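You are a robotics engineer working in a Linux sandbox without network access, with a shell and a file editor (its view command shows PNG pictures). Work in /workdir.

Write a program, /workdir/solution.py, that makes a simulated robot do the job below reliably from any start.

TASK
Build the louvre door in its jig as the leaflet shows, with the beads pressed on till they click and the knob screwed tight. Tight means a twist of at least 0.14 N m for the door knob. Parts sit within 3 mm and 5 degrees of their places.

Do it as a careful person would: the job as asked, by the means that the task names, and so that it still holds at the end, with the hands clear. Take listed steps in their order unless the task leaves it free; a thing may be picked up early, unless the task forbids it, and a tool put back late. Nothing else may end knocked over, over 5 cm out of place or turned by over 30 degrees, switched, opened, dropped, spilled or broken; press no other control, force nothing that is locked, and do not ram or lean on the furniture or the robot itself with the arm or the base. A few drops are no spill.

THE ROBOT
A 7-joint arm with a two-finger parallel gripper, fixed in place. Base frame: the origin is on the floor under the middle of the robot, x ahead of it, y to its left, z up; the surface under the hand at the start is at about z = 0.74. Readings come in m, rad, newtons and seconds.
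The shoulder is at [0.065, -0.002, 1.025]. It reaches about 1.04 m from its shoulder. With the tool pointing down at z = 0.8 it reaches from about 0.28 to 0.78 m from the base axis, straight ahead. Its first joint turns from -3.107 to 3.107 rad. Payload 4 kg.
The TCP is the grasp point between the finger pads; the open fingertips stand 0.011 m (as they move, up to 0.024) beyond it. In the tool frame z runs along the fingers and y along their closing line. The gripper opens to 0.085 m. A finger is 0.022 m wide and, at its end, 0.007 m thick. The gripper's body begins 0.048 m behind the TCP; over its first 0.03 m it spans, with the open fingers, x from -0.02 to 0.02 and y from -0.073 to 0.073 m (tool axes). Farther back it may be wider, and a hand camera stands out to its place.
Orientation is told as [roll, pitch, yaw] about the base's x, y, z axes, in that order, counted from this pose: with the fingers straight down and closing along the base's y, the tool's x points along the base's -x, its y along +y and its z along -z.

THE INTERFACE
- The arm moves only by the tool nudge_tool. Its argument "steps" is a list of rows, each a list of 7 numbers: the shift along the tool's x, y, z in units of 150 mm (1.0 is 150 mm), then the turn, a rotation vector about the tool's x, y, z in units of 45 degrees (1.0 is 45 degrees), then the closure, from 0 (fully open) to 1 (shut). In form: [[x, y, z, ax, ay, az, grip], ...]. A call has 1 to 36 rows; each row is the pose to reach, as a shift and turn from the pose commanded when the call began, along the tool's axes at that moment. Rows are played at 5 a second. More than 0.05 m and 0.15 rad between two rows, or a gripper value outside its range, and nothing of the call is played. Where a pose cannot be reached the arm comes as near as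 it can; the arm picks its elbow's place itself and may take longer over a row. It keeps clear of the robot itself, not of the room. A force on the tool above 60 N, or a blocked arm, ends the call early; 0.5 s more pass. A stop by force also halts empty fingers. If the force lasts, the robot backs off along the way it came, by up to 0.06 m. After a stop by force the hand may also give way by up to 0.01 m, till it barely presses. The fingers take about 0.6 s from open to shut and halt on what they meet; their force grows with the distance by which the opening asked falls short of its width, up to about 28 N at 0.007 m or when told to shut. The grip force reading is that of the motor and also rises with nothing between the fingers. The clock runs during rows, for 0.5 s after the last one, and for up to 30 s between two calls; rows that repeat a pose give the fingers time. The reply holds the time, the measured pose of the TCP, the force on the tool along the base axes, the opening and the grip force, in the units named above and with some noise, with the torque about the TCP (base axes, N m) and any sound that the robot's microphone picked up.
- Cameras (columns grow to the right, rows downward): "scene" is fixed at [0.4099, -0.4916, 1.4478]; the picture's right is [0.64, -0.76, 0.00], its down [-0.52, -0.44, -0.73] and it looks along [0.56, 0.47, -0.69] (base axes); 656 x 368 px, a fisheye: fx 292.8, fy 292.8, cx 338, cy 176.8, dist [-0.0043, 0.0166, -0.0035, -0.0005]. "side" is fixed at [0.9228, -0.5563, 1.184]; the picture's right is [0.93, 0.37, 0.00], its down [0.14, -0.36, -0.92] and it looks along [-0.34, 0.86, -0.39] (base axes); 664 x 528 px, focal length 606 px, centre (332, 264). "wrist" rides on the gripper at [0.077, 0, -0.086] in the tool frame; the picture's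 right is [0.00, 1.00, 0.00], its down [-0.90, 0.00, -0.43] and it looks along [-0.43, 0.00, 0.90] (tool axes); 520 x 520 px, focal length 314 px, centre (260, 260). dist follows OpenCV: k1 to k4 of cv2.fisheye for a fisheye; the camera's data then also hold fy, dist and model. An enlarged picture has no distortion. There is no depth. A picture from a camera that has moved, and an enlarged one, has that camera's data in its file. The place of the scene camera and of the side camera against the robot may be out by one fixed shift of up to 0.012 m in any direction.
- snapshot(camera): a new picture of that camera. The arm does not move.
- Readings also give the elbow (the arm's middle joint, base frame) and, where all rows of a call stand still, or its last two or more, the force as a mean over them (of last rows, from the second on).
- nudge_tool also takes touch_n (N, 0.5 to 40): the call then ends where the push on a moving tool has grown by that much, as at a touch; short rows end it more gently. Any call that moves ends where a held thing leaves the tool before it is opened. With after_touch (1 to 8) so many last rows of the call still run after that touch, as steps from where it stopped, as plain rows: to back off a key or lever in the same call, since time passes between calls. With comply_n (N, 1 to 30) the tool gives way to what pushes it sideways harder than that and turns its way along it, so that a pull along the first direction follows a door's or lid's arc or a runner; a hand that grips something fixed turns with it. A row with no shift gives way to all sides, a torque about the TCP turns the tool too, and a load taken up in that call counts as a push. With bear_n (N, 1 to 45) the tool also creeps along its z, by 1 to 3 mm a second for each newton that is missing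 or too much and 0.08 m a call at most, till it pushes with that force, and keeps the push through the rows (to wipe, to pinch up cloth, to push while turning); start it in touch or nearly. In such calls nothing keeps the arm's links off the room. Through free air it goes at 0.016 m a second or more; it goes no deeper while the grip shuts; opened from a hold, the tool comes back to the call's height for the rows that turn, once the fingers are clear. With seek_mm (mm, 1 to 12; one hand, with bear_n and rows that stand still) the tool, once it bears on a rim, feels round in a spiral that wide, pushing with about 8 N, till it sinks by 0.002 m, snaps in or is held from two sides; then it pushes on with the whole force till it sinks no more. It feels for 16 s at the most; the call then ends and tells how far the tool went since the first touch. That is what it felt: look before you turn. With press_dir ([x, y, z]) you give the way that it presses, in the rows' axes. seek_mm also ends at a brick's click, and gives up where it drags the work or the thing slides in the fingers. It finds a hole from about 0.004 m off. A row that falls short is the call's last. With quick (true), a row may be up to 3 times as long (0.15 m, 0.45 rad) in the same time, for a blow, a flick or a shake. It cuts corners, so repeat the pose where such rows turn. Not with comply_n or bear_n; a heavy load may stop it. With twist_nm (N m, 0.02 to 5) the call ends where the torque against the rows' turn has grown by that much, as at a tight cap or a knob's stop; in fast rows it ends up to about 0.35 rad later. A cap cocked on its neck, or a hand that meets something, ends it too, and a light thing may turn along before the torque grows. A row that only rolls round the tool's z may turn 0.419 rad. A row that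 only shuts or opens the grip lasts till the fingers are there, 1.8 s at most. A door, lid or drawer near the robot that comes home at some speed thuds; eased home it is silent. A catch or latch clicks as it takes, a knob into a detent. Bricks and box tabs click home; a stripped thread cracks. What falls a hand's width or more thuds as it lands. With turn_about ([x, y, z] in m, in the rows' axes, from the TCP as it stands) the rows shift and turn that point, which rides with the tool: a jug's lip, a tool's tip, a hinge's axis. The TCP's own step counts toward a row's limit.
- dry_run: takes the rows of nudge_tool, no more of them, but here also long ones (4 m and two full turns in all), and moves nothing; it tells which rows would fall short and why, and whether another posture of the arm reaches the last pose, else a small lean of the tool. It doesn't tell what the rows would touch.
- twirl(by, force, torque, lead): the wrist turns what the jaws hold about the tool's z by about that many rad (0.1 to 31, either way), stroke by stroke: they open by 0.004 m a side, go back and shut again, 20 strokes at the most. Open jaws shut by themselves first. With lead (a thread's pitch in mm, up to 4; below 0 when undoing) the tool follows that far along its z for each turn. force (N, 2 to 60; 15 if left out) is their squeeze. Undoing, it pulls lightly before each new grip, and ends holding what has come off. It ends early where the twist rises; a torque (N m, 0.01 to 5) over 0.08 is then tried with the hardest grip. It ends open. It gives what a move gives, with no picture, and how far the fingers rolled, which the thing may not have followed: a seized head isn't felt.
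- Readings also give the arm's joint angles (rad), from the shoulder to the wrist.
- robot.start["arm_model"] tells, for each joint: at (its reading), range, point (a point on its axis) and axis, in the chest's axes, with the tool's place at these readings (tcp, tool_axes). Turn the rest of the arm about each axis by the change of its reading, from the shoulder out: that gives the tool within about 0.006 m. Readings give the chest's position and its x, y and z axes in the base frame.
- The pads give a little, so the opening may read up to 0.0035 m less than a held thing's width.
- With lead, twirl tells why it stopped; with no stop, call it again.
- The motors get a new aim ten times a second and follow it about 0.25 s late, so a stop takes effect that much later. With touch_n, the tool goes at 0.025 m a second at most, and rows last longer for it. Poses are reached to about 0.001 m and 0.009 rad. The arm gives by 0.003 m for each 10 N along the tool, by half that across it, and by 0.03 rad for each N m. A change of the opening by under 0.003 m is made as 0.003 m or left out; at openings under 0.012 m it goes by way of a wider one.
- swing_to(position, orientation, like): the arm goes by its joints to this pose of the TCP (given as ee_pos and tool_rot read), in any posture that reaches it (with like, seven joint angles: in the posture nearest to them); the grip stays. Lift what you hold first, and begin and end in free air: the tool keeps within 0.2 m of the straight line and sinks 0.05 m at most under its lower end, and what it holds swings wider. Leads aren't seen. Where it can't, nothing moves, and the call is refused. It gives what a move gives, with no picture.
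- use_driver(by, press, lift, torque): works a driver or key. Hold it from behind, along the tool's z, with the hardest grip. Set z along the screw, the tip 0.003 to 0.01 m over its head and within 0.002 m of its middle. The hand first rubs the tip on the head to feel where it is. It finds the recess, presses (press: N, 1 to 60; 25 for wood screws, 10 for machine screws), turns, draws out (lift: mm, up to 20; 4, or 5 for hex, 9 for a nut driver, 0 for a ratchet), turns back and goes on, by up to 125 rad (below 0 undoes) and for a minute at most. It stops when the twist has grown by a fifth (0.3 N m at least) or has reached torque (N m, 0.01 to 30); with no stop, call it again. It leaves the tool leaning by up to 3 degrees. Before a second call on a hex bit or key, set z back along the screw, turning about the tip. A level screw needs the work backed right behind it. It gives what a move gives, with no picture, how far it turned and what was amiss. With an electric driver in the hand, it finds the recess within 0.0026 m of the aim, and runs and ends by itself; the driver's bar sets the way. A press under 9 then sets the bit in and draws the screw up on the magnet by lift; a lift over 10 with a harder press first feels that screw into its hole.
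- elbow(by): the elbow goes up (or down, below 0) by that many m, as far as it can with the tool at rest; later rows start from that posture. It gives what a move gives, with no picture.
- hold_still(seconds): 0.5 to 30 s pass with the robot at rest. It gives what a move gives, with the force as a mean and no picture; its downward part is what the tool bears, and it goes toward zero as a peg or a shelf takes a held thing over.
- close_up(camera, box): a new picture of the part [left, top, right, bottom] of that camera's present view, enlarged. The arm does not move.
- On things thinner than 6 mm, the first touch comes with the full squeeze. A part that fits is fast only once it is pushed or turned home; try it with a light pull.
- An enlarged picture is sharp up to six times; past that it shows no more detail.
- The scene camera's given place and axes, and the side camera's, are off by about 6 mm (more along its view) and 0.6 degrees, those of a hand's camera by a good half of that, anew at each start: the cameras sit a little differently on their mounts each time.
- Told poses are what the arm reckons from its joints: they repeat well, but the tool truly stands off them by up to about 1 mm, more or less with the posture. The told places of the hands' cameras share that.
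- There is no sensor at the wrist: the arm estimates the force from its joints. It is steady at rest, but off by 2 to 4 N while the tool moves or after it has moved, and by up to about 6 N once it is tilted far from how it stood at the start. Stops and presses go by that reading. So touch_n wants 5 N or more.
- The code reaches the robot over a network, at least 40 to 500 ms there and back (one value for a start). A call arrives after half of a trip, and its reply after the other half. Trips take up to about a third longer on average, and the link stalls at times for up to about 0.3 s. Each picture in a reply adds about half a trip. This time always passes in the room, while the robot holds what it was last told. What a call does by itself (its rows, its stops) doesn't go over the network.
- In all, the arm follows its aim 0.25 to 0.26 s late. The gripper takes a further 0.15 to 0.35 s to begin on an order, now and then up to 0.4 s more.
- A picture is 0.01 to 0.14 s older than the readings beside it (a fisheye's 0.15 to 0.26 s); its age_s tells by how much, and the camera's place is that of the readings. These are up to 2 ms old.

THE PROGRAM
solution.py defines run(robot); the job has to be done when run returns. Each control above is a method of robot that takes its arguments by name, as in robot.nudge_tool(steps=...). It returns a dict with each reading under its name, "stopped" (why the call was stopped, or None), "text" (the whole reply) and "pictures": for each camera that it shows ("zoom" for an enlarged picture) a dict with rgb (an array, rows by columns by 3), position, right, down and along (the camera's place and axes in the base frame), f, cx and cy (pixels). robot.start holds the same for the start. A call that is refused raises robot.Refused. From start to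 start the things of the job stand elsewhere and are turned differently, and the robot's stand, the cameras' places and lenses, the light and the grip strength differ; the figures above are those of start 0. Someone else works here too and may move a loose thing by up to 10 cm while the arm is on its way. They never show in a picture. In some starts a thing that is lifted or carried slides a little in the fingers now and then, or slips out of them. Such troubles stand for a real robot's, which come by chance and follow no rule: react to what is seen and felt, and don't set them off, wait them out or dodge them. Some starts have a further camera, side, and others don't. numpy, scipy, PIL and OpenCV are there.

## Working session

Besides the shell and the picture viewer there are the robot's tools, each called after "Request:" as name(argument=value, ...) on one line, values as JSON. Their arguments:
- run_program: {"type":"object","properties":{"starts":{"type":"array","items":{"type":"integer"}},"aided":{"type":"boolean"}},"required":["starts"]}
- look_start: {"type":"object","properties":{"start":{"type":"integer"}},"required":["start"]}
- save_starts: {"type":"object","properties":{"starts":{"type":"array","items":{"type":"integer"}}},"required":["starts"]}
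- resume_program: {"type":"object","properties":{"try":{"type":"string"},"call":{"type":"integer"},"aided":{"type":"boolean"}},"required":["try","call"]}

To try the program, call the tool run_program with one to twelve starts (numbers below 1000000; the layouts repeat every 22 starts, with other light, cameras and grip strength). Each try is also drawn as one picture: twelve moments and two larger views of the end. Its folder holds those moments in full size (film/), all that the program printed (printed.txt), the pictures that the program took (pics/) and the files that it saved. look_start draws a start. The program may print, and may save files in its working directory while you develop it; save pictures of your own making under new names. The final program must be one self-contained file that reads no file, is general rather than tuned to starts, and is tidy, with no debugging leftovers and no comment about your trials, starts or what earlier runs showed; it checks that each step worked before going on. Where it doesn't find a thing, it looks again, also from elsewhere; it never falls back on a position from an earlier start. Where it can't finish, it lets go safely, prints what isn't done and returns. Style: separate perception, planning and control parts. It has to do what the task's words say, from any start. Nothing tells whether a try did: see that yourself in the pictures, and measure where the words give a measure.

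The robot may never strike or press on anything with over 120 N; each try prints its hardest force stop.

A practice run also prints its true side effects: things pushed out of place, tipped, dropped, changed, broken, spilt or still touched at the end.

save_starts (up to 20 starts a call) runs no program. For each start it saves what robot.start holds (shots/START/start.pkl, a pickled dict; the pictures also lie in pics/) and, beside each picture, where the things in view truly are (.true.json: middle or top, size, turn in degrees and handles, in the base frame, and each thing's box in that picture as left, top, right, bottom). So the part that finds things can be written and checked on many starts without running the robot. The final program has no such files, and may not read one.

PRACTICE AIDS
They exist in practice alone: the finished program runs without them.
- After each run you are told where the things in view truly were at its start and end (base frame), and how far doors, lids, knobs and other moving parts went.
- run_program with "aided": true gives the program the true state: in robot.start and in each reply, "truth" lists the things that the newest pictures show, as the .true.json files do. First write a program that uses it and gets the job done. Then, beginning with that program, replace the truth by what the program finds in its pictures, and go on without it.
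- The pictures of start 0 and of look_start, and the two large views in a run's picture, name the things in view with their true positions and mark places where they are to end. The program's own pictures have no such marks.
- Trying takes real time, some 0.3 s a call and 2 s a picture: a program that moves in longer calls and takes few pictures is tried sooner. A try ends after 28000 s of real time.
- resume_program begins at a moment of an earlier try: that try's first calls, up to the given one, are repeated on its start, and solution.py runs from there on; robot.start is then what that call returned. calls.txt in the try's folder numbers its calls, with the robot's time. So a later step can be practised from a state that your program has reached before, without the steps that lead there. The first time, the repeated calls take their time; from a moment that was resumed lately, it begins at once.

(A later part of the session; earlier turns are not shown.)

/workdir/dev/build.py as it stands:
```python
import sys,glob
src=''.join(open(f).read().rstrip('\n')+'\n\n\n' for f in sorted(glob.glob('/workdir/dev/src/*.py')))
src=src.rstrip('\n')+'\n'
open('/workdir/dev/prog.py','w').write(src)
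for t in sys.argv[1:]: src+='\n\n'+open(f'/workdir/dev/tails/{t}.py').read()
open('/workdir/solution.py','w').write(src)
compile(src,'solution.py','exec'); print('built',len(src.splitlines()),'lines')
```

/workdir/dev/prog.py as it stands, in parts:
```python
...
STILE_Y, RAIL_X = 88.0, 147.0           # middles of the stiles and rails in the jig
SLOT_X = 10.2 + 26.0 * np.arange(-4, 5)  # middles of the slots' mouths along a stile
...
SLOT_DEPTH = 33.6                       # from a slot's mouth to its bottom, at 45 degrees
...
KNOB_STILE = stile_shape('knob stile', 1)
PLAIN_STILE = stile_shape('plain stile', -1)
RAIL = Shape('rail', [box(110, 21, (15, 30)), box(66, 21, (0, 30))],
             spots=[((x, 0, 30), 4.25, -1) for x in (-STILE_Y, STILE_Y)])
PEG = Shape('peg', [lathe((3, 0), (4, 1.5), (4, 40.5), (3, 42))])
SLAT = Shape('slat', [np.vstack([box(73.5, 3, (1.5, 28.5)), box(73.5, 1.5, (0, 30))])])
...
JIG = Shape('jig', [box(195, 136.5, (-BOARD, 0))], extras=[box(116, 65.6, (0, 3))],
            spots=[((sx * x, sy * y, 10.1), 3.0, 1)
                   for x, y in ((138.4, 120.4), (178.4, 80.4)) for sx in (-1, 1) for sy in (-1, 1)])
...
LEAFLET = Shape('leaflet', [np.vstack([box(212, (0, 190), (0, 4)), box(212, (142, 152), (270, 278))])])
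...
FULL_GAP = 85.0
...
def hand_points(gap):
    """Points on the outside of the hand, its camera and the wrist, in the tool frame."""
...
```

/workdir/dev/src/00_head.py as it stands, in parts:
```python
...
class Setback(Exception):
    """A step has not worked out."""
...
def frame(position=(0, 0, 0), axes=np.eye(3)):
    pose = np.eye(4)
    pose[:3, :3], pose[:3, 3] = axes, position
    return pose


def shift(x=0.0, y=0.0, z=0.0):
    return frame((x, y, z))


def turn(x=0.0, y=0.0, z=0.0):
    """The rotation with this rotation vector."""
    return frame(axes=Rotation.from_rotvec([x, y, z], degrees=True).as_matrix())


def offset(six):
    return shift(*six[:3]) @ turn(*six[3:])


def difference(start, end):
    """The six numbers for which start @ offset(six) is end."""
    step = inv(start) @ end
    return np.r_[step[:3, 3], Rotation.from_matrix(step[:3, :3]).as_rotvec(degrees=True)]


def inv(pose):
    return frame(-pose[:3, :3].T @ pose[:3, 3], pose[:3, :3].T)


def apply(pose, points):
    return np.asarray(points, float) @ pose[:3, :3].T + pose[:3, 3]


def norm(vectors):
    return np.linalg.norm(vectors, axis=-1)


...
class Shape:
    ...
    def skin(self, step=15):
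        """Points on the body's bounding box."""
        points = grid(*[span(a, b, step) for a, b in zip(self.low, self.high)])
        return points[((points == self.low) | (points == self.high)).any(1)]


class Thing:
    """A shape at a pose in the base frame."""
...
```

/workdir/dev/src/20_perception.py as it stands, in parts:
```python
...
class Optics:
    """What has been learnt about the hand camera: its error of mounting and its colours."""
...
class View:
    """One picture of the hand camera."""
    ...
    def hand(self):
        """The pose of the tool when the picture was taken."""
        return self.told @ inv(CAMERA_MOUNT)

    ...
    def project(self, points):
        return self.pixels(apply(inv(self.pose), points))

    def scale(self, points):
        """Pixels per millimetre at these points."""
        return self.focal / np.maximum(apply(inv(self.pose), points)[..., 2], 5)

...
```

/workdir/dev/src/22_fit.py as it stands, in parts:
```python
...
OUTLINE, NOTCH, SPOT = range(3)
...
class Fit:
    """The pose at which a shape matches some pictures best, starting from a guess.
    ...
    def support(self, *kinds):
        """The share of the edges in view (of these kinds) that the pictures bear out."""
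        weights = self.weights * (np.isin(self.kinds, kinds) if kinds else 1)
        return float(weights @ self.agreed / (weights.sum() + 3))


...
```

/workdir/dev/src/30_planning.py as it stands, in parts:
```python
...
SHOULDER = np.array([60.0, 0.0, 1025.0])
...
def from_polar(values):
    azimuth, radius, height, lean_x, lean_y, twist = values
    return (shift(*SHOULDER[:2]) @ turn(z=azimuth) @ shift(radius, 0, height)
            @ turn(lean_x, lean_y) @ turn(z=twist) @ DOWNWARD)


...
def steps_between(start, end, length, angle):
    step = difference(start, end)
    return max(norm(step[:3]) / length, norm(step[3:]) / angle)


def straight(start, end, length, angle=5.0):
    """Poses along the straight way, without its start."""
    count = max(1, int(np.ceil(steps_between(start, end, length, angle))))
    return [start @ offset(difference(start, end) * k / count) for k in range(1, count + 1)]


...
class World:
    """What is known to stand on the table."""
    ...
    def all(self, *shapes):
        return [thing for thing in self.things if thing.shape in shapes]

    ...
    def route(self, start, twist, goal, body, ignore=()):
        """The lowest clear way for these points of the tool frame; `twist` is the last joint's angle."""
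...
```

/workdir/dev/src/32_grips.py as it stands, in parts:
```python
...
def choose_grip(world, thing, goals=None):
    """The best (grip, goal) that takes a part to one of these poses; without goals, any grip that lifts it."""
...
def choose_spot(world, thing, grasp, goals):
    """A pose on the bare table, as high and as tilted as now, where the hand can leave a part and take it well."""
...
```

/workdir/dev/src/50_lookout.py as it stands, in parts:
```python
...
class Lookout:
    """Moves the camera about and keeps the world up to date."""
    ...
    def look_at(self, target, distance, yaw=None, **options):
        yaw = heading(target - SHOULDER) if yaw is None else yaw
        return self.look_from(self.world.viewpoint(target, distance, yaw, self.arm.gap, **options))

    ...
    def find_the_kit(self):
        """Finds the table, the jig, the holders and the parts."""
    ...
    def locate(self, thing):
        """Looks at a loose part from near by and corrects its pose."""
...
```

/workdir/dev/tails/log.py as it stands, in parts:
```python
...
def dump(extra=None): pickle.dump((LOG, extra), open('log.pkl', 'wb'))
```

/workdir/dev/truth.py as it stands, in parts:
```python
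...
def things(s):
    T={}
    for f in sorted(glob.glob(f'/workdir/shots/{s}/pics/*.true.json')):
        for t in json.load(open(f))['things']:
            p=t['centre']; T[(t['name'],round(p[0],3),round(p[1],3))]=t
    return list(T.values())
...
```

```bash
cd /workdir && cat > dev/src/40_control.py <<'E'
# ======================================================================================
# Control
# ======================================================================================

class Arm:
    """Moves the tool to poses in the base frame, as the hand camera tells that frame."""

    def __init__(self, robot):
        self.robot, self.reply = robot, robot.start
        self.optics = Optics()
        self.bias = np.zeros(3)         # the camera's account of the tool's place, less the arm's
        self.aim = self.pose            # the pose last commanded
        self.closure = 1 - min(self.gap / FULL_GAP, 1)
        self.held = None                # the part in the hand, with its pose in the tool frame

    @property
    def pose(self):
        axes = Rotation.from_euler('xyz', self.reply['tool_rot']).as_matrix() @ np.diag([-1, 1, -1])
        return frame(1000 * np.asarray(self.reply['ee_pos']) + self.bias, axes)

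    @property
    def gap(self):
        return 1000 * self.reply['finger_gap']

    @property
    def force(self):
        return np.asarray(self.reply.get('mean force', self.reply['force']), float)

    @property
    def twist(self):
        return np.degrees(self.reply['joint angles'][6])

    def rows(self, poses):
        return [[*map(float, difference(self.aim, pose) / (150, 150, 150, 45, 45, 45)), float(self.closure)]
                for pose in poses]

    def play(self, poses, rest=1, **options):
        """Goes through the poses; False where the robot has stopped before the last of them."""
        poses = list(poses) + [poses[-1]] * rest
        while poses:
            count = 1
            while count < min(36, len(poses)) and norm(difference(self.aim, poses[count])[3:]) < 130:
                count += 1
            self.reply = self.robot.nudge_tool(steps=self.rows(poses[:count]), **options)
            if self.reply['stopped'] or 'out of reach' in self.reply['text']:
                self.aim = self.pose
                return False
            self.aim, poses = poses[count - 1], poses[count:]
        return True

    def line(self, goal, step=20.0, rest=1, **options):
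        return self.play(straight(self.aim, goal, step), rest, **options)

    def touch(self, *goals, force=7.0, step=3.0):
        """Goes slowly through these poses; True where it has met something on the way."""
        legs = zip((self.aim, *goals), goals)
        return not self.play([pose for a, b in legs for pose in straight(a, b, step, 1.5)], touch_n=force)

    def travel(self, world, goal, ignore=()):
        """Goes to a pose by a clear way."""
        body = hand_points(self.gap)
        if self.held:
            body = np.vstack([body, apply(self.held.pose, self.held.shape.skin())])
        self.aim = self.pose
        if not self.play(world.route(self.aim, self.twist, goal, body, ignore), rest=2):
            raise Setback('the arm was stopped on its way')

    def settle(self, goal):
        """Goes to a near pose in free air, as exactly as the arm can."""
        for _ in range(3):
            self.aim = self.pose
            if steps_between(self.aim, goal, 0.3, 0.25) < 1:
                break
            self.line(goal, 10)

    def set_gap(self, gap):
        self.closure = float(np.clip(1 - gap / FULL_GAP, 0, 1))
        self.play([self.aim], rest=3)

    def look(self):
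        view = View(self.robot.snapshot(camera='wrist')['pictures']['wrist'], self.gap, self.optics)
        self.bias += view.hand[:3, 3] - self.pose[:3, 3]
        return view

    def close_up(self, view, points, margin=12.0):
        """An enlarged picture of these points; `view` is a whole picture from the present pose."""
        points = np.atleast_2d(points)
        pixels, size = view.project(points), view.rgb.shape[0]
        half = np.clip(np.ptp(pixels, axis=0).max() / 2 + margin * view.scale(points).max(), size / 12, size / 2)
        middle = np.clip((pixels.min(0) + pixels.max(0)) / 2, half, size - half)
        corner, side = np.floor(middle - half).astype(int), int(2 * half)
        reply = self.robot.close_up(camera='wrist', box=[int(v) for v in (*corner, *(corner + side))])
        return View(reply['pictures']['zoom'], self.gap, self.optics)
E
cat > dev/src/52_handler.py <<'E'
# ======================================================================================
# The job: taking, carrying and leaving parts
# ======================================================================================

IN_HAND = (3, 0.3, 2, 0.4, 3, 0.3)      # how far a part may sit off its planned place in the hand


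class Handler:
    """Takes parts up, brings them somewhere and lets go of them."""

    def __init__(self, arm, world, lookout):
        self.arm, self.world, self.lookout = arm, world, lookout

    @property
    def part_pose(self):
        return self.arm.pose @ self.arm.held.pose

    def tool_for(self, part_pose):
        return part_pose @ inv(self.arm.held.pose)

    def fetch(self, thing, goals):
        """Takes a part so that it can be set at one of these poses, and returns that one."""
        for _ in range(3):
            grip, goal = choose_grip(self.world, thing, goals)
            if grip:
                self.take(thing, grip)
                return goal
            grip, _ = choose_grip(self.world, thing)
            if not grip:
                break
            spot = choose_spot(self.world, thing, grip.grasp, goals)
            self.take(thing, grip)
            self.leave(spot)
            self.lookout.locate(thing)
        raise Setback(f'no way to take the {thing.shape.name}')

    def take(self, thing, grip):
        arm, shape = self.arm, thing.shape
        arm.set_gap(grip.opening)
        arm.travel(self.world, thing.pose @ grip.pose @ shift(z=-BACK_OFF))
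        freedom = (2, 2, 0.3, 2, 2, 0.01) if shape is PEG else (3, 3, 0.3, 0.05, 0.05, 1.5)
        fit = Fit([arm.look()], shape, thing.pose, freedom, screens=self.world.all(LEAFLET))
        if fit.support() < 0.45:
            raise Setback(f'the {shape.name} is no longer where it was')
        thing.pose = fit.pose
        tool = thing.pose @ grip.pose
        arm.settle(tool @ shift(z=-BACK_OFF + 15))
        if arm.touch(tool, force=9, step=5):
            arm.line(tool @ shift(z=-BACK_OFF))
            raise Setback(f'something is in the way at the {shape.name}')
        arm.set_gap(0)
        if not -4 < arm.gap - shape.width < 3:
            arm.set_gap(grip.opening)
            arm.line(tool @ shift(z=-BACK_OFF))
            raise Setback(f'the fingers have missed the {shape.name}')
        self.world.things.remove(thing)
        self.taken = thing
        arm.held = Thing(shape, grip.grasp)
        arm.line(shift(z=HOLDS[shape].lift) @ arm.aim, 8)

    def hover(self, part_pose):
        """Brings the part to a pose, and returns a picture in which its place in the hand has been checked."""
        arm = self.arm
        arm.travel(self.world, self.tool_for(part_pose))
        view = arm.look()
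        pivot = inv(arm.held.pose)[:3, 3] - (0, 0, 12)
        fit = Fit([view], arm.held.shape, view.hand @ arm.held.pose, IN_HAND, reach=3, pivot=pivot)
        arm.held.pose = inv(view.hand) @ fit.pose
        return view

    def let_go(self, play=12):
        arm, thing = self.arm, self.taken
        thing.pose, arm.held = self.part_pose, None
        self.world.things.append(thing)
        arm.set_gap(thing.shape.width + play)
        arm.line(arm.aim @ shift(z=-BACK_OFF), 12)
        return thing

    def leave(self, spot):
        """Sets the part down on the table."""
        self.arm.travel(self.world, self.tool_for(shift(z=25) @ spot))
        self.arm.touch(self.tool_for(shift(z=-35) @ spot), force=6)
        return self.let_go(24)
E
cat > dev/src/54_builder.py <<'E'
# ======================================================================================
# The job: the leaflet's steps
# ======================================================================================

def both_ways(pose):
    return [pose, pose @ turn(z=180)]


class Builder:
    """Builds the door step by step."""

    def __init__(self, robot):
        self.arm, self.world = Arm(robot), World()
        self.lookout = Lookout(self.arm, self.world)
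        self.handler = Handler(self.arm, self.world, self.lookout)
        self.jig = None
        self.fitted = {}

    def loose(self, *shapes):
        return [thing for thing in self.world.all(*shapes) if thing not in self.fitted.values()]

    def lower(self, *part_poses, **options):
        """Moves the held part slowly through these poses; True where it has met something."""
        return self.arm.touch(*map(self.handler.tool_for, part_poses), **options)

    def height_over(self, goal):
        return difference(goal, self.handler.part_pose)[2]

    def stile(self):
        thing = min(self.loose(KNOB_STILE, PLAIN_STILE), key=lambda thing: norm(thing.position - self.jig[:3, 3]))
        self.lookout.locate(thing)
        side = -1 if thing.shape is KNOB_STILE else 1
        goal = self.handler.fetch(thing, [self.jig @ shift(y=side * STILE_Y)])
        self.handler.hover(goal @ shift(z=22))
        self.arm.settle(self.handler.tool_for(goal @ shift(z=14)))
        self.lower(goal @ shift(z=5), goal @ shift(0, side * 1.0, 4.5), goal @ shift(0, side * 1.0, -7), force=12)
        if self.height_over(goal) > 1.8:
            raise Setback('the stile does not go down')
        self.fitted[thing.shape.name] = self.handler.let_go()

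    def end_first(self, entry, half, end):
        """Lets a bar into a gap that it only just fits: one end goes in and up to its wall, then the other."""
        tilt = turn(y=end * np.degrees(3.2 / half))
        self.arm.settle(self.handler.tool_for(entry @ shift(-end * 1.5, 0, 7) @ tilt))
        return self.lower(entry @ shift(-end * 1.5, 0, 0) @ tilt, entry @ shift(end * 1.3, 0, 0) @ tilt,
                          entry @ shift(end * 1.3, 0, -3.2), force=14, step=1.5)

    def rail(self, side):
        thing = min(self.loose(RAIL), key=lambda thing: norm(thing.position - SHOULDER))
        self.lookout.locate(thing)
        goal = self.handler.fetch(thing, both_ways(self.jig @ shift(side * RAIL_X) @ turn(z=90)))
        self.handler.hover(goal @ shift(z=28))
        outward = shift(*self.jig[:3, 0] * side * 1.2)
        self.end_first(outward @ goal @ shift(z=15), 66, 1)
        self.lower(outward @ goal @ shift(z=9), goal @ shift(z=5), goal @ shift(z=-8), force=14)
        if self.height_over(goal) > 1.8:
            raise Setback('the rail does not go down')
        self.fitted['rail', side] = self.handler.let_go()

    def peg(self, x, y):
        thing = min(self.loose(PEG), key=lambda thing: norm(thing.position - SHOULDER))
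        goal = self.handler.fetch(thing, [self.jig @ shift(x * RAIL_X, y * STILE_Y) @ turn(z=yaw) for yaw in ALL_ROUND])
        view = self.handler.hover(goal @ shift(z=40))
        self.arm.close_up(view, apply(goal, [(0, 0, 30), (0, 0, 50)]))
        self.arm.settle(self.handler.tool_for(goal @ shift(z=34)))
        self.lower(goal @ shift(z=3), force=15)
        if self.height_over(goal) > 25:
            self.arm.play([self.arm.aim], bear_n=15, seek_mm=4)
            self.arm.aim = self.arm.pose
        self.fitted['peg', x, y] = self.handler.let_go()
        self.arm.set_gap(0)
        top = self.arm.aim @ shift(z=BACK_OFF - 12)
        self.arm.touch(top @ shift(z=45), force=35)
        self.arm.line(top @ shift(z=-30))

    def slat(self, index):
        thing = min(self.loose(SLAT), key=lambda thing: norm(thing.position - self.jig[:3, 3]))
        slot = self.jig @ shift(SLOT_X[index], 0, 30) @ turn(y=45) @ turn(z=90)
        out = 14 if index < 8 else 26
        mouth = self.handler.fetch(thing, both_ways(slot @ shift(z=out - SLOT_DEPTH))) @ shift(z=SLOT_DEPTH - out)
        self.handler.hover(mouth @ shift(z=20))
        self.end_first(mouth @ shift(z=2), 73.5, 1)
        self.lower(mouth @ shift(z=out - SLOT_DEPTH), force=10)
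        self.fitted['slat', index] = self.handler.let_go(6)
        self.arm.look()
E
cat > dev/tails/trace.py <<'E'
def _wrap(cls, name, after):
    f = getattr(cls, name)
    def g(self, *a, **k):
        r = f(self, *a, **k); after(self, r, *a, **k); return r
    setattr(cls, name, g)
TR = []
CALLS = [0]
class Counting:
    def __init__(s, r): s.r = r; s.start = r.start; s.Refused = r.Refused
    def __getattr__(s, n):
        f = getattr(s.r, n)
        def g(**k):
            CALLS[0] += 1; r = f(**k)
            if n not in ('snapshot', 'close_up'):
                o = {a: b for a, b in k.items() if a != 'steps'}
                tr(f"  #{CALLS[0]} {n[:5]} n={len(k.get('steps', []))} {o or ''} F={np.round(r.get('mean force', r['force']), 1)} gap={r['finger_gap']*1000:.1f} {r['stopped'] or ''} {' / '.join(l for l in r['text'].splitlines() if l.split(':')[0] not in r)[:260]}")
            return r
        return g
def tr(s): TR.append(s)
B = [None]
def rel(T): return difference(B[0].jig, T) if B[0] is not None and B[0].jig is not None else six(T)
def _played(self, r, poses, *a, **k):
    TR[-1] += f" | err={difference(poses[-1], self.pose).round(1)}" + (f" part={apply(inv(B[0].jig), (self.pose @ self.held.pose)[:3, 3]).round(1)}" if self.held else '')
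_wrap(Arm, 'play', _played)
_wrap(Arm, 'look', lambda s, r: tr(f"  view {r.index} bias={s.bias} q={np.round(s.reply['joint angles'], 1)}"))
FITS = []
def _fitted(s, r, views, shape, guess, *a, **k):
    FITS.append((len(TR), [v.index for v in views], shape.name, guess, s.pose, [(t.shape.name, t.pose) for t in k.get('screens', ())]))
    if shape is not JIG: tr(f"  fit{len(FITS)-1} {shape.name} v{[v.index for v in views]} d={difference(guess, s.pose)} sup={s.support():.2f}/{s.support(NOTCH, SPOT):.2f} n={s.weights.sum():.0f}")
_wrap(Fit, '__init__', _fitted)
def save(extra=None):
    b = B[0]; open('trace.txt', 'w').write('\n'.join(TR) + '\n')
    dump(dict(colour=b.arm.optics.table_colour, mount=b.arm.optics.mount_error, J=b.jig, fits=FITS, things=[(t.shape.name, t.pose) for t in b.world.things]))
E
cat > dev/tails/t1.py <<'E'
def run(robot):
    b = B[0] = Builder(Counting(robot))
    try:
        b.jig = b.lookout.find_the_kit()
        steps = [(b.stile,), (b.stile,), (b.rail, -1), (b.rail, 1), (b.peg, -1, -1), (b.peg, -1, 1), (b.peg, 1, -1), (b.peg, 1, 1)] + [(b.slat, k) for k in range(9)]
        for f, *a in steps:
            tr(f'== {f.__name__} {a}'); f(*a)
        b.lookout.look_at(b.jig[:3, 3], 300)
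    except Exception as e:
        import traceback; print(traceback.format_exc()[-700:])
    save()
E
python3 dev/build.py log trace t1
```

```text
built 1271 lines
```

Request:
run_program(starts=[1])

```text
start 1: the program ran to its end; ended at 100 s after 43 calls; force stops 0; side effects: none; picture: runs/010_start1/film.png
truly, at the start (base frame, m): knob stile middle [0.487, 0.099, 0.761], turned -4.0 degrees; plain stile middle [0.508, 0.179, 0.755], turned -2.0 degrees; door rail middle [0.664, -0.518, 0.755], turned -173.0 degrees; door rail middle [0.521, 0.35, 0.755], turned -84.0 degrees; walnut peg middle [0.587, 0.278, 0.767], turned 180.0 degrees; walnut peg middle [0.587, 0.242, 0.767], turned 180.0 degrees; walnut peg middle [0.623, 0.278, 0.767], turned 180.0 degrees; walnut peg middle [0.623, 0.242, 0.767], turned 180.0 degrees; louvre slat middle [0.39, -0.391, 0.77], turned -90.0 degrees; louvre slat middle [0.39, -0.417, 0.77], turned -90.0 degrees; louvre slat middle [0.39, -0.443, 0.77], turned -90.0 degrees; louvre slat middle [0.39, -0.469, 0.77], turned -90.0 degrees; louvre slat middle [0.39, -0.495, 0.77], turned -90.0 degrees; louvre slat middle [0.39, -0.521, 0.77], turned -90.0 degrees; louvre slat middle [0.39, -0.547, 0.77], turned -90.0 degrees; louvre slat middle [0.39, -0.573, 0.77], turned -90.0 degrees
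truly, at the end (base frame, m): knob stile middle [0.411, 0.127, 0.761], turned -4.0 degrees; plain stile middle [0.508, 0.179, 0.755], turned -2.0 degrees; door rail middle [0.664, -0.518, 0.755], turned -173.0 degrees; door rail middle [0.521, 0.35, 0.755], turned -84.0 degrees; walnut peg middle [0.587, 0.278, 0.767], turned 180.0 degrees; walnut peg middle [0.587, 0.242, 0.767], turned 180.0 degrees; walnut peg middle [0.623, 0.278, 0.767], turned 180.0 degrees; walnut peg middle [0.623, 0.242, 0.767], turned 180.0 degrees; louvre slat middle [0.39, -0.391, 0.77], turned -90.0 degrees; louvre slat middle [0.39, -0.417, 0.77], turned -90.0 degrees; louvre slat middle [0.39, -0.443, 0.77], turned -90.0 degrees; louvre slat middle [0.39, -0.469, 0.77], turned -90.0 degrees; louvre slat middle [0.39, -0.495, 0.77], turned -90.0 degrees; louvre slat middle [0.39, -0.521, 0.77], turned -90.0 degrees; louvre slat middle [0.39, -0.547, 0.77], turned -90.0 degrees; louvre slat middle [0.39, -0.573, 0.77], turned -90.0 degrees
Traceback (most recent call last):
  File "solution.py", line 1267, in run
    tr(f'== {f.__name__} {a}'); f(*a)
                                ~^^^^
  File "solution.py", line 1158, in stile
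    goal = self.handler.fetch(thing, [self.jig @ shift(y=side * STILE_Y)])
  File "solution.py", line 1066, in fetch
    self.take(thing, grip)
    ~~~~~~~~~^^^^^^^^^^^^^
  File "solution.py", line 1084, in take
    raise Setback(f'the {shape.name} is no longer where it was')
<run_path>.Setback: the knob stile is no longer where it was
```

```bash
cd /workdir && cut -c1-220 runs/010_start1/trace.txt | tail -42
cat > dev/tails/t1.py <<'E'
def run(robot):
    b = B[0] = Builder(Counting(robot))
    try:
        b.jig = b.lookout.find_the_kit()
        steps = [(b.stile,), (b.stile,), (b.rail, -1), (b.rail, 1), (b.peg, -1, -1), (b.peg, -1, 1), (b.peg, 1, -1), (b.peg, 1, 1)] + [(b.slat, k) for k in range(9)]
        for f, *a in steps:
            for _ in range(3):
                try:
                    tr(f'== {f.__name__} {a}'); f(*a); break
                except Setback as e:
                    tr(f'!! {e}'); print(e)
                    if b.arm.held: raise
        b.lookout.look_at(b.jig[:3, 3], 300)
    except Exception as e:
        import traceback; print(traceback.format_exc()[-400:])
    save()
E
python3 dev/build.py log trace t1
```

```text
  #8 nudge n=10  F=[ 0.4  1.2 -2.2] gap=85.2   | err=[-0.  -0.1 -0.6  0.1  0.2 -0.1]
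  view 3 bias=[-0.37 -0.63  0.  ] q=[ 0.8  0.1 -0.5  1.4  0.1  1.4 -0.1]
  #10 nudge n=10  F=[ 0.7  1.8 -1.4] gap=85.2   | err=[ 0.2  0.7  0.5  0.2 -0.1  0.3]
  view 4 bias=[-0.42 -0.65 -0.01] q=[ 0.8  0.3 -1.3  1.4  0.4  1.5 -0.3]
  #12 nudge n=23  F=[ 0.8  0.8 -2.3] gap=85.2  
  #13 nudge n=7  F=[ 1.1  1.1 -1.6] gap=85.2   | err=[ 0.3 -1.8 -0.8  0.4  0.2  0. ]
  view 5 bias=[-0.61 -0.94 -0.07] q=[-1.2  0.1 -0.4  1.4  0.   1.4 -0. ]
  #15 nudge n=10  F=[ 0.9  1.2 -1.7] gap=85.2   | err=[ 0.6 -0.2 -0.  -0.3  0.2 -0.4]
  view 6 bias=[-0.61 -0.81  0.  ] q=[-1.5  0.1 -0.1  1.4  0.   1.4 -0. ]
  #17 nudge n=12  F=[-0.1  0.3 -1.1] gap=85.2   | err=[ 1.6  0.4 -0.2  0.2 -0.1  0.4]
  view 7 bias=[-0.94 -0.69  0.25] q=[-1.1  0.3 -0.4  1.4  0.2  0.9 -0.1]
  #19 nudge n=12  F=[ 1.1  2.1 -1.5] gap=85.2   | err=[-0.8  0.2  0.6 -0.3  0.   0. ]
  view 8 bias=[-0.73 -0.81  0.01] q=[-0.7  0.3 -0.5  1.4  0.3  0.9 -0.2]
  #21 nudge n=12  F=[ 0.4  1.6 -1.4] gap=85.2   | err=[ 0.  -0.1 -0.7  0.3  0.  -0.1]
  view 9 bias=[-0.52 -0.88 -0.21] q=[-0.3  0.4 -0.7  1.4  0.4  0.9 -0.2]
  #23 nudge n=12  F=[ 1.1 -0.  -0.9] gap=85.2   | err=[-0.1 -0.   0.5 -0.3 -0.2 -0. ]
  view 10 bias=[-0.44 -0.63  0.13] q=[ 0.2  0.4 -0.8  1.4  0.5  0.9 -0.3]
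  #25 nudge n=12  F=[ 2.   1.1 -2. ] gap=85.2   | err=[ 0.4 -0.5 -1.2  0.1  0.1  0. ]
  view 11 bias=[-0.31 -0.74 -0.04] q=[ 0.6  0.4 -1.   1.4  0.6  1.  -0.4]
  #27 nudge n=24  F=[ 0.6 -1.2 -1.9] gap=85.2   | err=[-0.6 -0.3  1.   0.1  0.   0.1]
  view 12 bias=[-0.33 -0.65 -0.26] q=[-0.9 -0.1 -0.5  2.3 -0.2  0.5  0.6]
  #29 nudge n=19  F=[-0.2  2.6 -0.5] gap=85.2   | err=[ 0.7 -0.1  0.6  0.   0.  -0.1]
  view 13 bias=[-0.83 -0.74  0.16] q=[-0.5  0.9 -0.7  1.5  0.6  1.   1.2]
  #31 nudge n=9  F=[ 0.7  2.4 -1.5] gap=85.2   | err=[ 0.2 -0.  -0.2 -0.1  0.  -0.1]
  view 14 bias=[-0.64 -0.61 -0.07] q=[-0.8  0.5 -0.9  1.6  0.4  1.3  1.4]
  #33 nudge n=18  F=[ 1.4  1.4 -3.9] gap=85.2   | err=[ 0.3  0.4 -0.7  0.   0.1 -0.1]
  view 15 bias=[-0.48 -0.69 -0.3 ] q=[-0.7  0.3 -0.5  1.4  0.2  1.4  0.2]
  #35 nudge n=12  F=[ 1.6  0.8 -1.6] gap=85.2   | err=[-1.5 -0.6 -0.2  0.  -0.1  0.3]
  view 16 bias=[-0.53 -0.69 -0.36] q=[-1.1  0.6 -0.4  1.9  0.3  0.7  0.5]
  #37 nudge n=18  F=[-0.2  1.3 -1.1] gap=85.2   | err=[-0.4 -0.8  0.7 -0.2  0.1 -0.1]
  view 17 bias=[-0.33 -1.12 -0.41] q=[-0.4  0.4 -0.1  1.5  0.   1.2 -1.2]
== stile []
  #39 nudge n=20  F=[ 0.3  1.3 -0.3] gap=85.2   | err=[-0.7 -0.1 -0.5  0.1 -0.2  0.1]
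  view 18 bias=[-0.23 -0.61 -0.18] q=[-0.2  0.3 -0.6  1.9  0.2  0.9 -0.2]
  fit6 knob stile v[18] d=[ 5.13 -2.11  0.01 -0.   -0.    0.63] sup=0.75/0.25 n=188
  fit7 knob stile v[18] d=[-4.67  2.17  0.02 -0.    0.    0.64] sup=0.96/0.95 n=183
  fit8 plain stile v[18] d=[ 5.12 -2.13  0.01 -0.   -0.    0.64] sup=0.81/0.43 n=189
  fit9 plain stile v[18] d=[-5.13  2.11  0.01  0.    0.    0.64] sup=0.72/0.16 n=190
  #41 nudge n=4  F=[ 0.3  1.  -0.1] gap=64.1   | err=[-0.4 -0.4 -0.7  0.1 -0.2  0.1]
  #42 nudge n=7  F=[ 1.2 -0.  -2. ] gap=64.1   | err=[ 0.6  0.   0.1  0.   0.4 -0.3]
  view 19 bias=[-0.49 -0.6   0.07] q=[-0.   0.6 -0.4  1.8  0.3  0.7 -0.6]
  fit10 knob stile v[19] d=[ 0.8   0.53  0.2   0.    0.01 -0.05] sup=0.11/0.04 n=259
built 1276 lines
```

Request:
run_program(starts=[1], aided=true)

```text
start 1: the program ran to its end; ended at 158 s after 74 calls; force stops 2, the hardest at 78 N; side effects: ld stile0 is still touched; ld stile1 is still touched; picture: runs/011_start1/film.png
truly, at the start (base frame, m): knob stile middle [0.487, 0.099, 0.761], turned -4.0 degrees; plain stile middle [0.508, 0.179, 0.755], turned -2.0 degrees; door rail middle [0.664, -0.518, 0.755], turned -173.0 degrees; door rail middle [0.521, 0.35, 0.755], turned -84.0 degrees; walnut peg middle [0.587, 0.278, 0.767], turned 180.0 degrees; walnut peg middle [0.587, 0.242, 0.767], turned 180.0 degrees; walnut peg middle [0.623, 0.278, 0.767], turned 180.0 degrees; walnut peg middle [0.623, 0.242, 0.767], turned 180.0 degrees; louvre slat middle [0.39, -0.391, 0.77], turned -90.0 degrees; louvre slat middle [0.39, -0.417, 0.77], turned -90.0 degrees; louvre slat middle [0.39, -0.443, 0.77], turned -90.0 degrees; louvre slat middle [0.39, -0.469, 0.77], turned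 -90.0 degrees; louvre slat middle [0.39, -0.495, 0.77], turned -90.0 degrees; louvre slat middle [0.39, -0.521, 0.77], turned -90.0 degrees; louvre slat middle [0.39, -0.547, 0.77], turned -90.0 degrees; louvre slat middle [0.39, -0.573, 0.77], turned -90.0 degrees
truly, at the end (base frame, m): knob stile middle [0.386, -0.151, 0.781], turned -87.0 degrees; plain stile middle [0.402, -0.135, 0.806], turned 90.0 degrees; door rail middle [0.664, -0.518, 0.755], turned -173.0 degrees; door rail middle [0.521, 0.35, 0.755], turned -84.0 degrees; walnut peg middle [0.587, 0.278, 0.767], turned 180.0 degrees; walnut peg middle [0.587, 0.242, 0.767], turned 180.0 degrees; walnut peg middle [0.623, 0.278, 0.767], turned 180.0 degrees; walnut peg middle [0.623, 0.242, 0.767], turned 180.0 degrees; louvre slat middle [0.39, -0.391, 0.77], turned -90.0 degrees; louvre slat middle [0.39, -0.417, 0.77], turned -90.0 degrees; louvre slat middle [0.39, -0.443, 0.77], turned -90.0 degrees; louvre slat middle [0.39, -0.469, 0.77], turned -90.0 degrees; louvre slat middle [0.39, -0.495, 0.77], turned -90.0 degrees; louvre slat middle [0.39, -0.521, 0.77], turned -90.0 degrees; louvre slat middle [0.39, -0.547, 0.77], turned -90.0 degrees; louvre slat middle [0.39, -0.573, 0.77], turned -90.0 degrees
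the stile does not go down
Traceback (most recent call last):
  File "solution.py", line 1269, in run
    tr(f'== {f.__name__} {a}'); f(*a); break
                                ~^^^^
  File "solution.py", line 1163, in stile
    raise Setback('the stile does not go down')
<run_path>.Setback: the stile does not go down
```

```bash
cd /workdir && cat > dev/tr.sh <<'E'
#!/bin/bash
# usage: tr.sh run pattern-from [lines]
sed -n "/$2/,\$p" /workdir/runs/$1/trace.txt | sed -E 's/ +/ /g; s/\[ /[/g; s/ \]/]/g; s/-0\. /0 /g; s/([0-9])\. /\1 /g; s/([0-9])\.\]/\1]/g; s/bias=[^q]*//; s/nudge //' | cut -c1-${4:-230} | head -${3:-60}
E
chmod +x dev/tr.sh; dev/tr.sh 011_start1 '!!' 70 330;  dev/tr.sh 011_start1 '== stile' 50 330
```

```text
!! the stile does not go down
== stile []
 #39 n=20 F=[0.8 0.7 -1.7] gap=85.2 | err=[-0.7 -0.3 0.3 0.1 0.1 -0]
 view 18 q=[-0.2 0.3 -0.6 2 0.2 0.9 -0.2]
 fit6 knob stile v[18] d=[5.69 -1.56 0.01 0 0 0.03] sup=0.76/0.25 n=189
 fit7 knob stile v[18] d=[-5.28 1.6 0.01 0 0 0.03] sup=0.97/0.95 n=186
 fit8 plain stile v[18] d=[5.68 -1.57 0.01 0 0 0.04] sup=0.81/0.42 n=190
 fit9 plain stile v[18] d=[-5.69 1.56 0.01 0 0 0.03] sup=0.72/0.17 n=191
 #41 n=4 F=[0.6 0.8 -1.4] gap=64.3 | err=[-0.5 -0.5 0.6 0.1 0 -0]
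 #42 n=7 F=[1.2 -0.1 -1.1] gap=64.1 | err=[0.2 0.1 0.6 -0.4 -0.1 -0]
 view 19 q=[0 0.6 -0.4 1.8 0.3 0.7 -0.6]
 fit10 knob stile v[19] d=[0.05 -0.67 0.09 -0.02 0.04 0.02] sup=0.90/0.87 n=263
 #44 n=3 F=[0.9 0.9 -0.3] gap=64.1 | err=[-0.1 0.2 -0.6 0.3 -0.1 -0]
 #45 n=2 F=[1 0.6 0] gap=64.1 | err=[-0.2 0.1 -0.6 0 0.3 0]
 #46 n=2 F=[0.8 0.6 0.2] gap=64.3 | err=[0.1 -0.2 0.8 -0.4 -0.1 -0]
 #47 n=8 {'touch_n': 9} F=[0.2 0.6 -1.8] gap=64.1 | err=[0.1 -0.5 1.2 0 -0.4 -0]
 #48 n=4 F=[0.1 0.5 -1.7] gap=43.9 | err=[0.1 -0.1 0.8 0 -0.2 -0]
 #49 n=7 F=[0.7 1.2 -5.1] gap=43.9 | err=[0.5 0.2 0.6 0 -0.4 -0] part=[-248.5 3.4 32]
 #50 n=18 F=[1.6 2 -5.2] gap=43.9 | err=[-0.5 0.6 -0.1 0.1 0 0.3] part=[-0.5 -88.6 22.1]
 view 20 q=[-0.4 0.5 0 2.1 0 0.5 -1.1]
 fit11 knob stile v[20] d=[-0.24 -0.24 0.89 -0.5 0.02 0.01] sup=0.87/0.97 n=205
 #52 n=2 F=[0.7 0.4 -3.8] gap=43.9 | err=[-0.4 -0.4 0 0 0.4 -0.3] part=[-0.2 -87.6 14]
 #53 n=2 F=[0.3 0.2 -3.6] gap=43.9 | err=[0.4 -0.1 0.2 0 -0.3 0.2] part=[0.2 -87.9 13.8]
 #54 n=2 F=[0.5 0.5 -3.9] gap=43.9 | err=[0.2 -0.1 -0.1 0.3 0 -0.3] part=[0.2 -87.7 14.1]
 #55 n=9 {'touch_n': 12} F=[0.5 0.3 -4.4] gap=43.9 stopped in row 9: the force on the tool changed by as much as was asked; the commanded pose now lies on the row's line, as far along as the tool got | err=[0.2 -0.5 -7.1 0.3 0 -0.1] part=[0.2 -88.3 0.1]
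 #56 n=4 F=[0 0.4 -2.2] gap=56.4 | err=[0 0 0 0 0 0]
 #57 n=6 F=[0.3 0.8 -2.9] gap=56.4 | err=[0.5 -0.5 0.2 0.1 0 -0]
== stile []
 #58 n=22 F=[1 0.4 -3.1] gap=56.4 | err=[-0.1 0.3 -0.6 0.4 0 0.2]
 view 21 q=[0 0.4 -0.5 1.8 0.2 1 -0.2]
 fit12 knob stile v[21] d=[-1.09 2.17 0.01 0 0 -0.58] sup=0.70/0.36 n=189
 fit13 knob stile v[21] d=[-1.26 -2.13 0.01 0 0 -0.58] sup=0.64/0.11 n=186
 fit14 plain stile v[21] d=[1.29 2.12 0.01 0 0 -0.58] sup=0.63/0.11 n=188
 fit15 plain stile v[21] d=[-1.63 -2.12 0.01 0 0 -0.58] sup=0.64/0.16 n=188
 #60 n=4 F=[1.2 0.7 -3.2] gap=64.3 | err=[0.1 0.4 -0.7 0 0.2 0.1]
 #61 n=8 F=[1.4 1.3 -1.6] gap=64.3 | err=[-0.5 -0.4 1.5 0.1 -0.6 -0.3]
 view 22 q=[0.1 0.7 -0.4 1.6 0.3 0.9 -0.6]
 fit16 knob stile v[22] d=[-3.1 0.42 0.49 0 -0.04 -0.01] sup=0.65/0.40 n=274
 #63 n=3 F=[0.4 0.9 -2.4] gap=64.3 | err=[0.1 -0.1 -1.1 0.2 0.2 0.2]
 #64 n=2 F=[0.7 1 -2.2] gap=64.3 | err=[0 0.2 0.6 0.2 0.2 0.2]
 #65 n=2 F=[0.5 0.8 -2.9] gap=64.3 | err=[-0.1 0.1 0.5 -0.2 -0.2 -0.3]
 #66 n=8 {'touch_n': 9} F=[-0.4 1.1 -1.3] gap=64.3 | err=[0.2 0.2 -0.2 -0.2 -0.2 -0.3]
 #67 n=4 F=[-0.5 1.1 -1.1] gap=43.9 | err=[0.4 0.2 -0.5 -0.1 -0.1 -0.3]
 #68 n=7 F=[0.9 1.4 -4.9] gap=43.9 | err=[-0.1 -0.2 -0.6 -0.1 -0.1 -0.3] part=[-328.8 39.2 33.6]
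 #69 n=19 F=[5.5 24.2 9.1] gap=43.9 | err=[12.1 4.6 -6.8 -0.2 0.6 -0.1] part=[-12.4 -83.2 28.8]
 view 23 q=[-1 0.7 -0.8 2.1 0.7 0.7 1.2]
 fit17 knob stile v[23] d=[3.31 0.01 10.22 -0.21 -0.82 0.1] sup=0.73/0.67 n=189
 #71 n=4 F=[-0.1 4.1 -3.7] gap=43.9 stopped in row 4: the force on the tool passed its limit at 78 N (the readings are from after the stop); the commanded pose is now the measured one | err=[9.7 4.8 -22.5 0.7 0.1 -0.3] part=[-9.4 -83.5 36.7]
 #72 n=4 F=[0.9 20.3 45.9] gap=43.9 | err=[9.7 4.9 -20.8 1.4 0.3 -0.2] part=[-9.5 -83.8 35]
 #73 n=4 F=[-0.3 4.2 0] gap=43.7 stopped in row 2: the force on the tool passed its limit at 71 N (the readings are from after the stop); the commanded pose is now the measured one | err=[9.8 4.8 -21.1 1.5 0.3 -0.3] part=[-9.6 -83.9 35.3]
 #74 n=17 {'touch_n': 12} F=[0.1 3.9 -2] gap=43.7 stopped in row 3: the force on the tool changed by as much as was asked; the commanded pose now lies on the row's line, as far along as the tool got | err=[10.1 5.9 -42.2 1.4 0.4 -0.4] part=[-9.7 -83.8 35.4]
```

View /workdir/runs/011_start1/film.png

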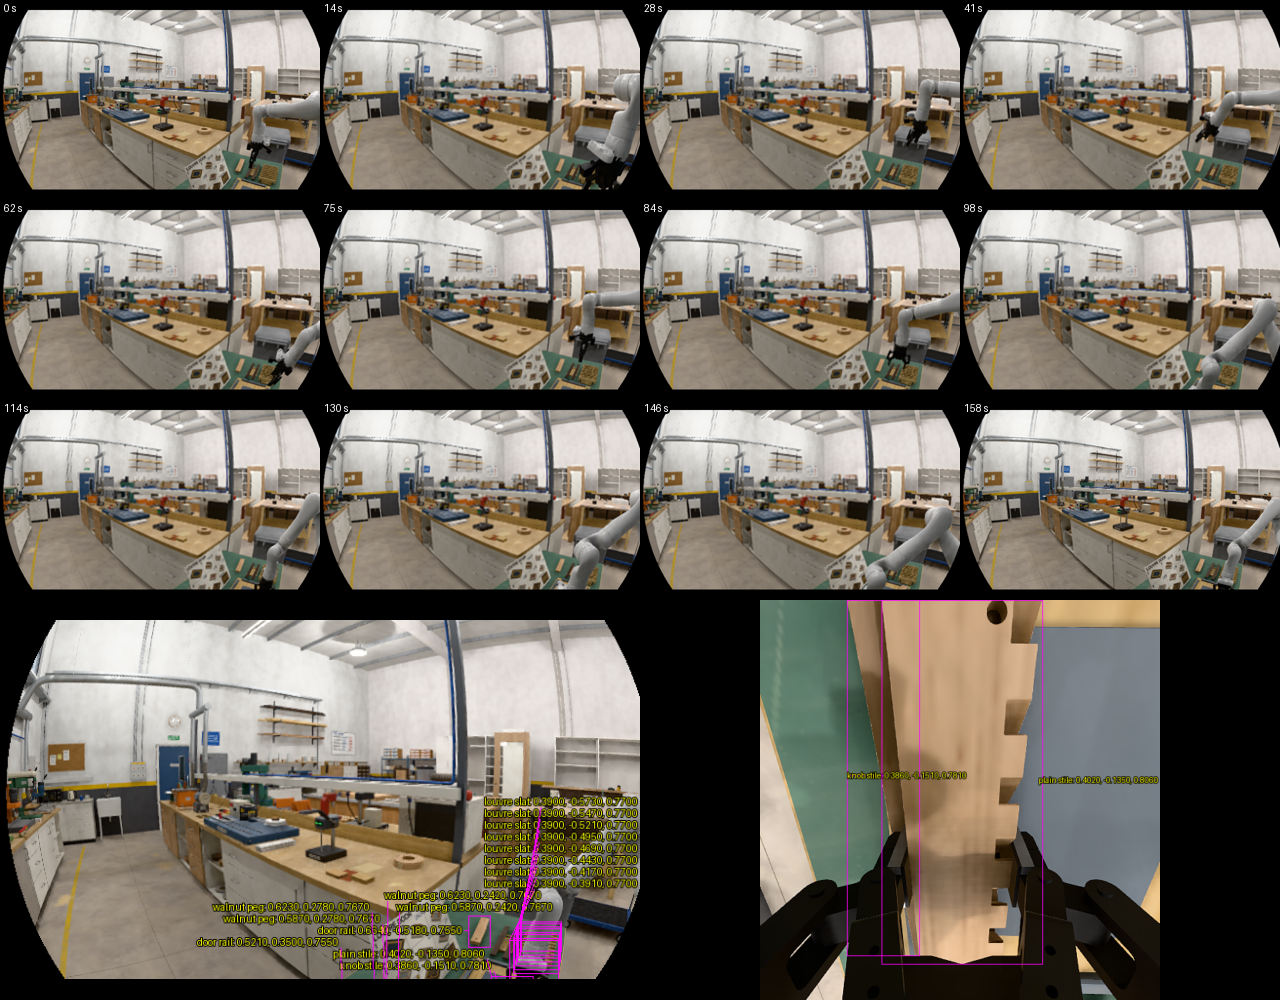

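```bash
cd /workdir && cat > dev/tails/small.py <<'E'
def run(robot):
    a=Arm(robot); w=World()
    T=from_polar([-15,400,900,0,0,80]); a.travel(w,T); out=[]
    def rec(tag): out.append(f"{tag} t={a.reply['clock']:.1f} cmd={difference(T,a.aim).round(2)} got={difference(T,a.pose).round(2)}")
    rec('arrive')
    for k in range(5): a.play([a.aim],rest=0); rec('hold')
    for k in range(2): a.reply=robot.hold_still(seconds=2); rec('still')
    for six_ in ((.3,0,0,0,0,0),(0,.3,0,0,0,0),(0,0,0,0,0,.12)):
        for s in (1,)*6+(-1,)*6: a.play([a.aim@offset(s*np.array(six_))],rest=1); rec('step')
    for k in range(6):
        a.line(T@offset([0,0,-15,0,0,0]),10); a.line(T,3); rec('fromabove')
    for k in range(6):
        a.line(T@offset([4,4,-15,1,1,1.5]),10); a.line(T,3); rec('fromside')
    open('out.txt','w').write('\n'.join(out))
E
python3 dev/build.py log small
```

```text
built 1239 lines
```

Request:
run_program(starts=[1], aided=true)

```text
start 1: the program ran to its end; ended at 108 s after 69 calls; force stops 0; side effects: none; picture: runs/012_start1/film.png
truly, at the start (base frame, m): knob stile middle [0.487, 0.099, 0.761], turned -4.0 degrees; plain stile middle [0.508, 0.179, 0.755], turned -2.0 degrees; door rail middle [0.664, -0.518, 0.755], turned -173.0 degrees; door rail middle [0.521, 0.35, 0.755], turned -84.0 degrees; walnut peg middle [0.587, 0.278, 0.767], turned 180.0 degrees; walnut peg middle [0.587, 0.242, 0.767], turned 180.0 degrees; walnut peg middle [0.623, 0.278, 0.767], turned 180.0 degrees; walnut peg middle [0.623, 0.242, 0.767], turned 180.0 degrees; louvre slat middle [0.39, -0.391, 0.77], turned -90.0 degrees; louvre slat middle [0.39, -0.417, 0.77], turned -90.0 degrees; louvre slat middle [0.39, -0.443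, 0.77], turned -90.0 degrees; louvre slat middle [0.39, -0.469, 0.77], turned -90.0 degrees; louvre slat middle [0.39, -0.495, 0.77], turned -90.0 degrees; louvre slat middle [0.39, -0.521, 0.77], turned -90.0 degrees; louvre slat middle [0.39, -0.547, 0.77], turned -90.0 degrees; louvre slat middle [0.39, -0.573, 0.77], turned -90.0 degrees
truly, at the end (base frame, m): knob stile middle [0.487, 0.099, 0.761], turned -4.0 degrees; plain stile middle [0.508, 0.179, 0.755], turned -2.0 degrees; door rail middle [0.664, -0.518, 0.755], turned -173.0 degrees; door rail middle [0.521, 0.35, 0.755], turned -84.0 degrees; walnut peg middle [0.587, 0.278, 0.767], turned 180.0 degrees; walnut peg middle [0.587, 0.242, 0.767], turned 180.0 degrees; walnut peg middle [0.623, 0.278, 0.767], turned 180.0 degrees; walnut peg middle [0.623, 0.242, 0.767], turned 180.0 degrees; louvre slat middle [0.39, -0.391, 0.77], turned -90.0 degrees; louvre slat middle [0.39, -0.417, 0.77], turned -90.0 degrees; louvre slat middle [0.39, -0.443, 0.77], turned -90.0 degrees; louvre slat middle [0.39, -0.469, 0.77], turned -90.0 degrees; louvre slat middle [0.39, -0.495, 0.77], turned -90.0 degrees; louvre slat middle [0.39, -0.521, 0.77], turned -90.0 degrees; louvre slat middle [0.39, -0.547, 0.77], turned -90.0 degrees; louvre slat middle [0.39, -0.573, 0.77], turned -90.0 degrees
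```

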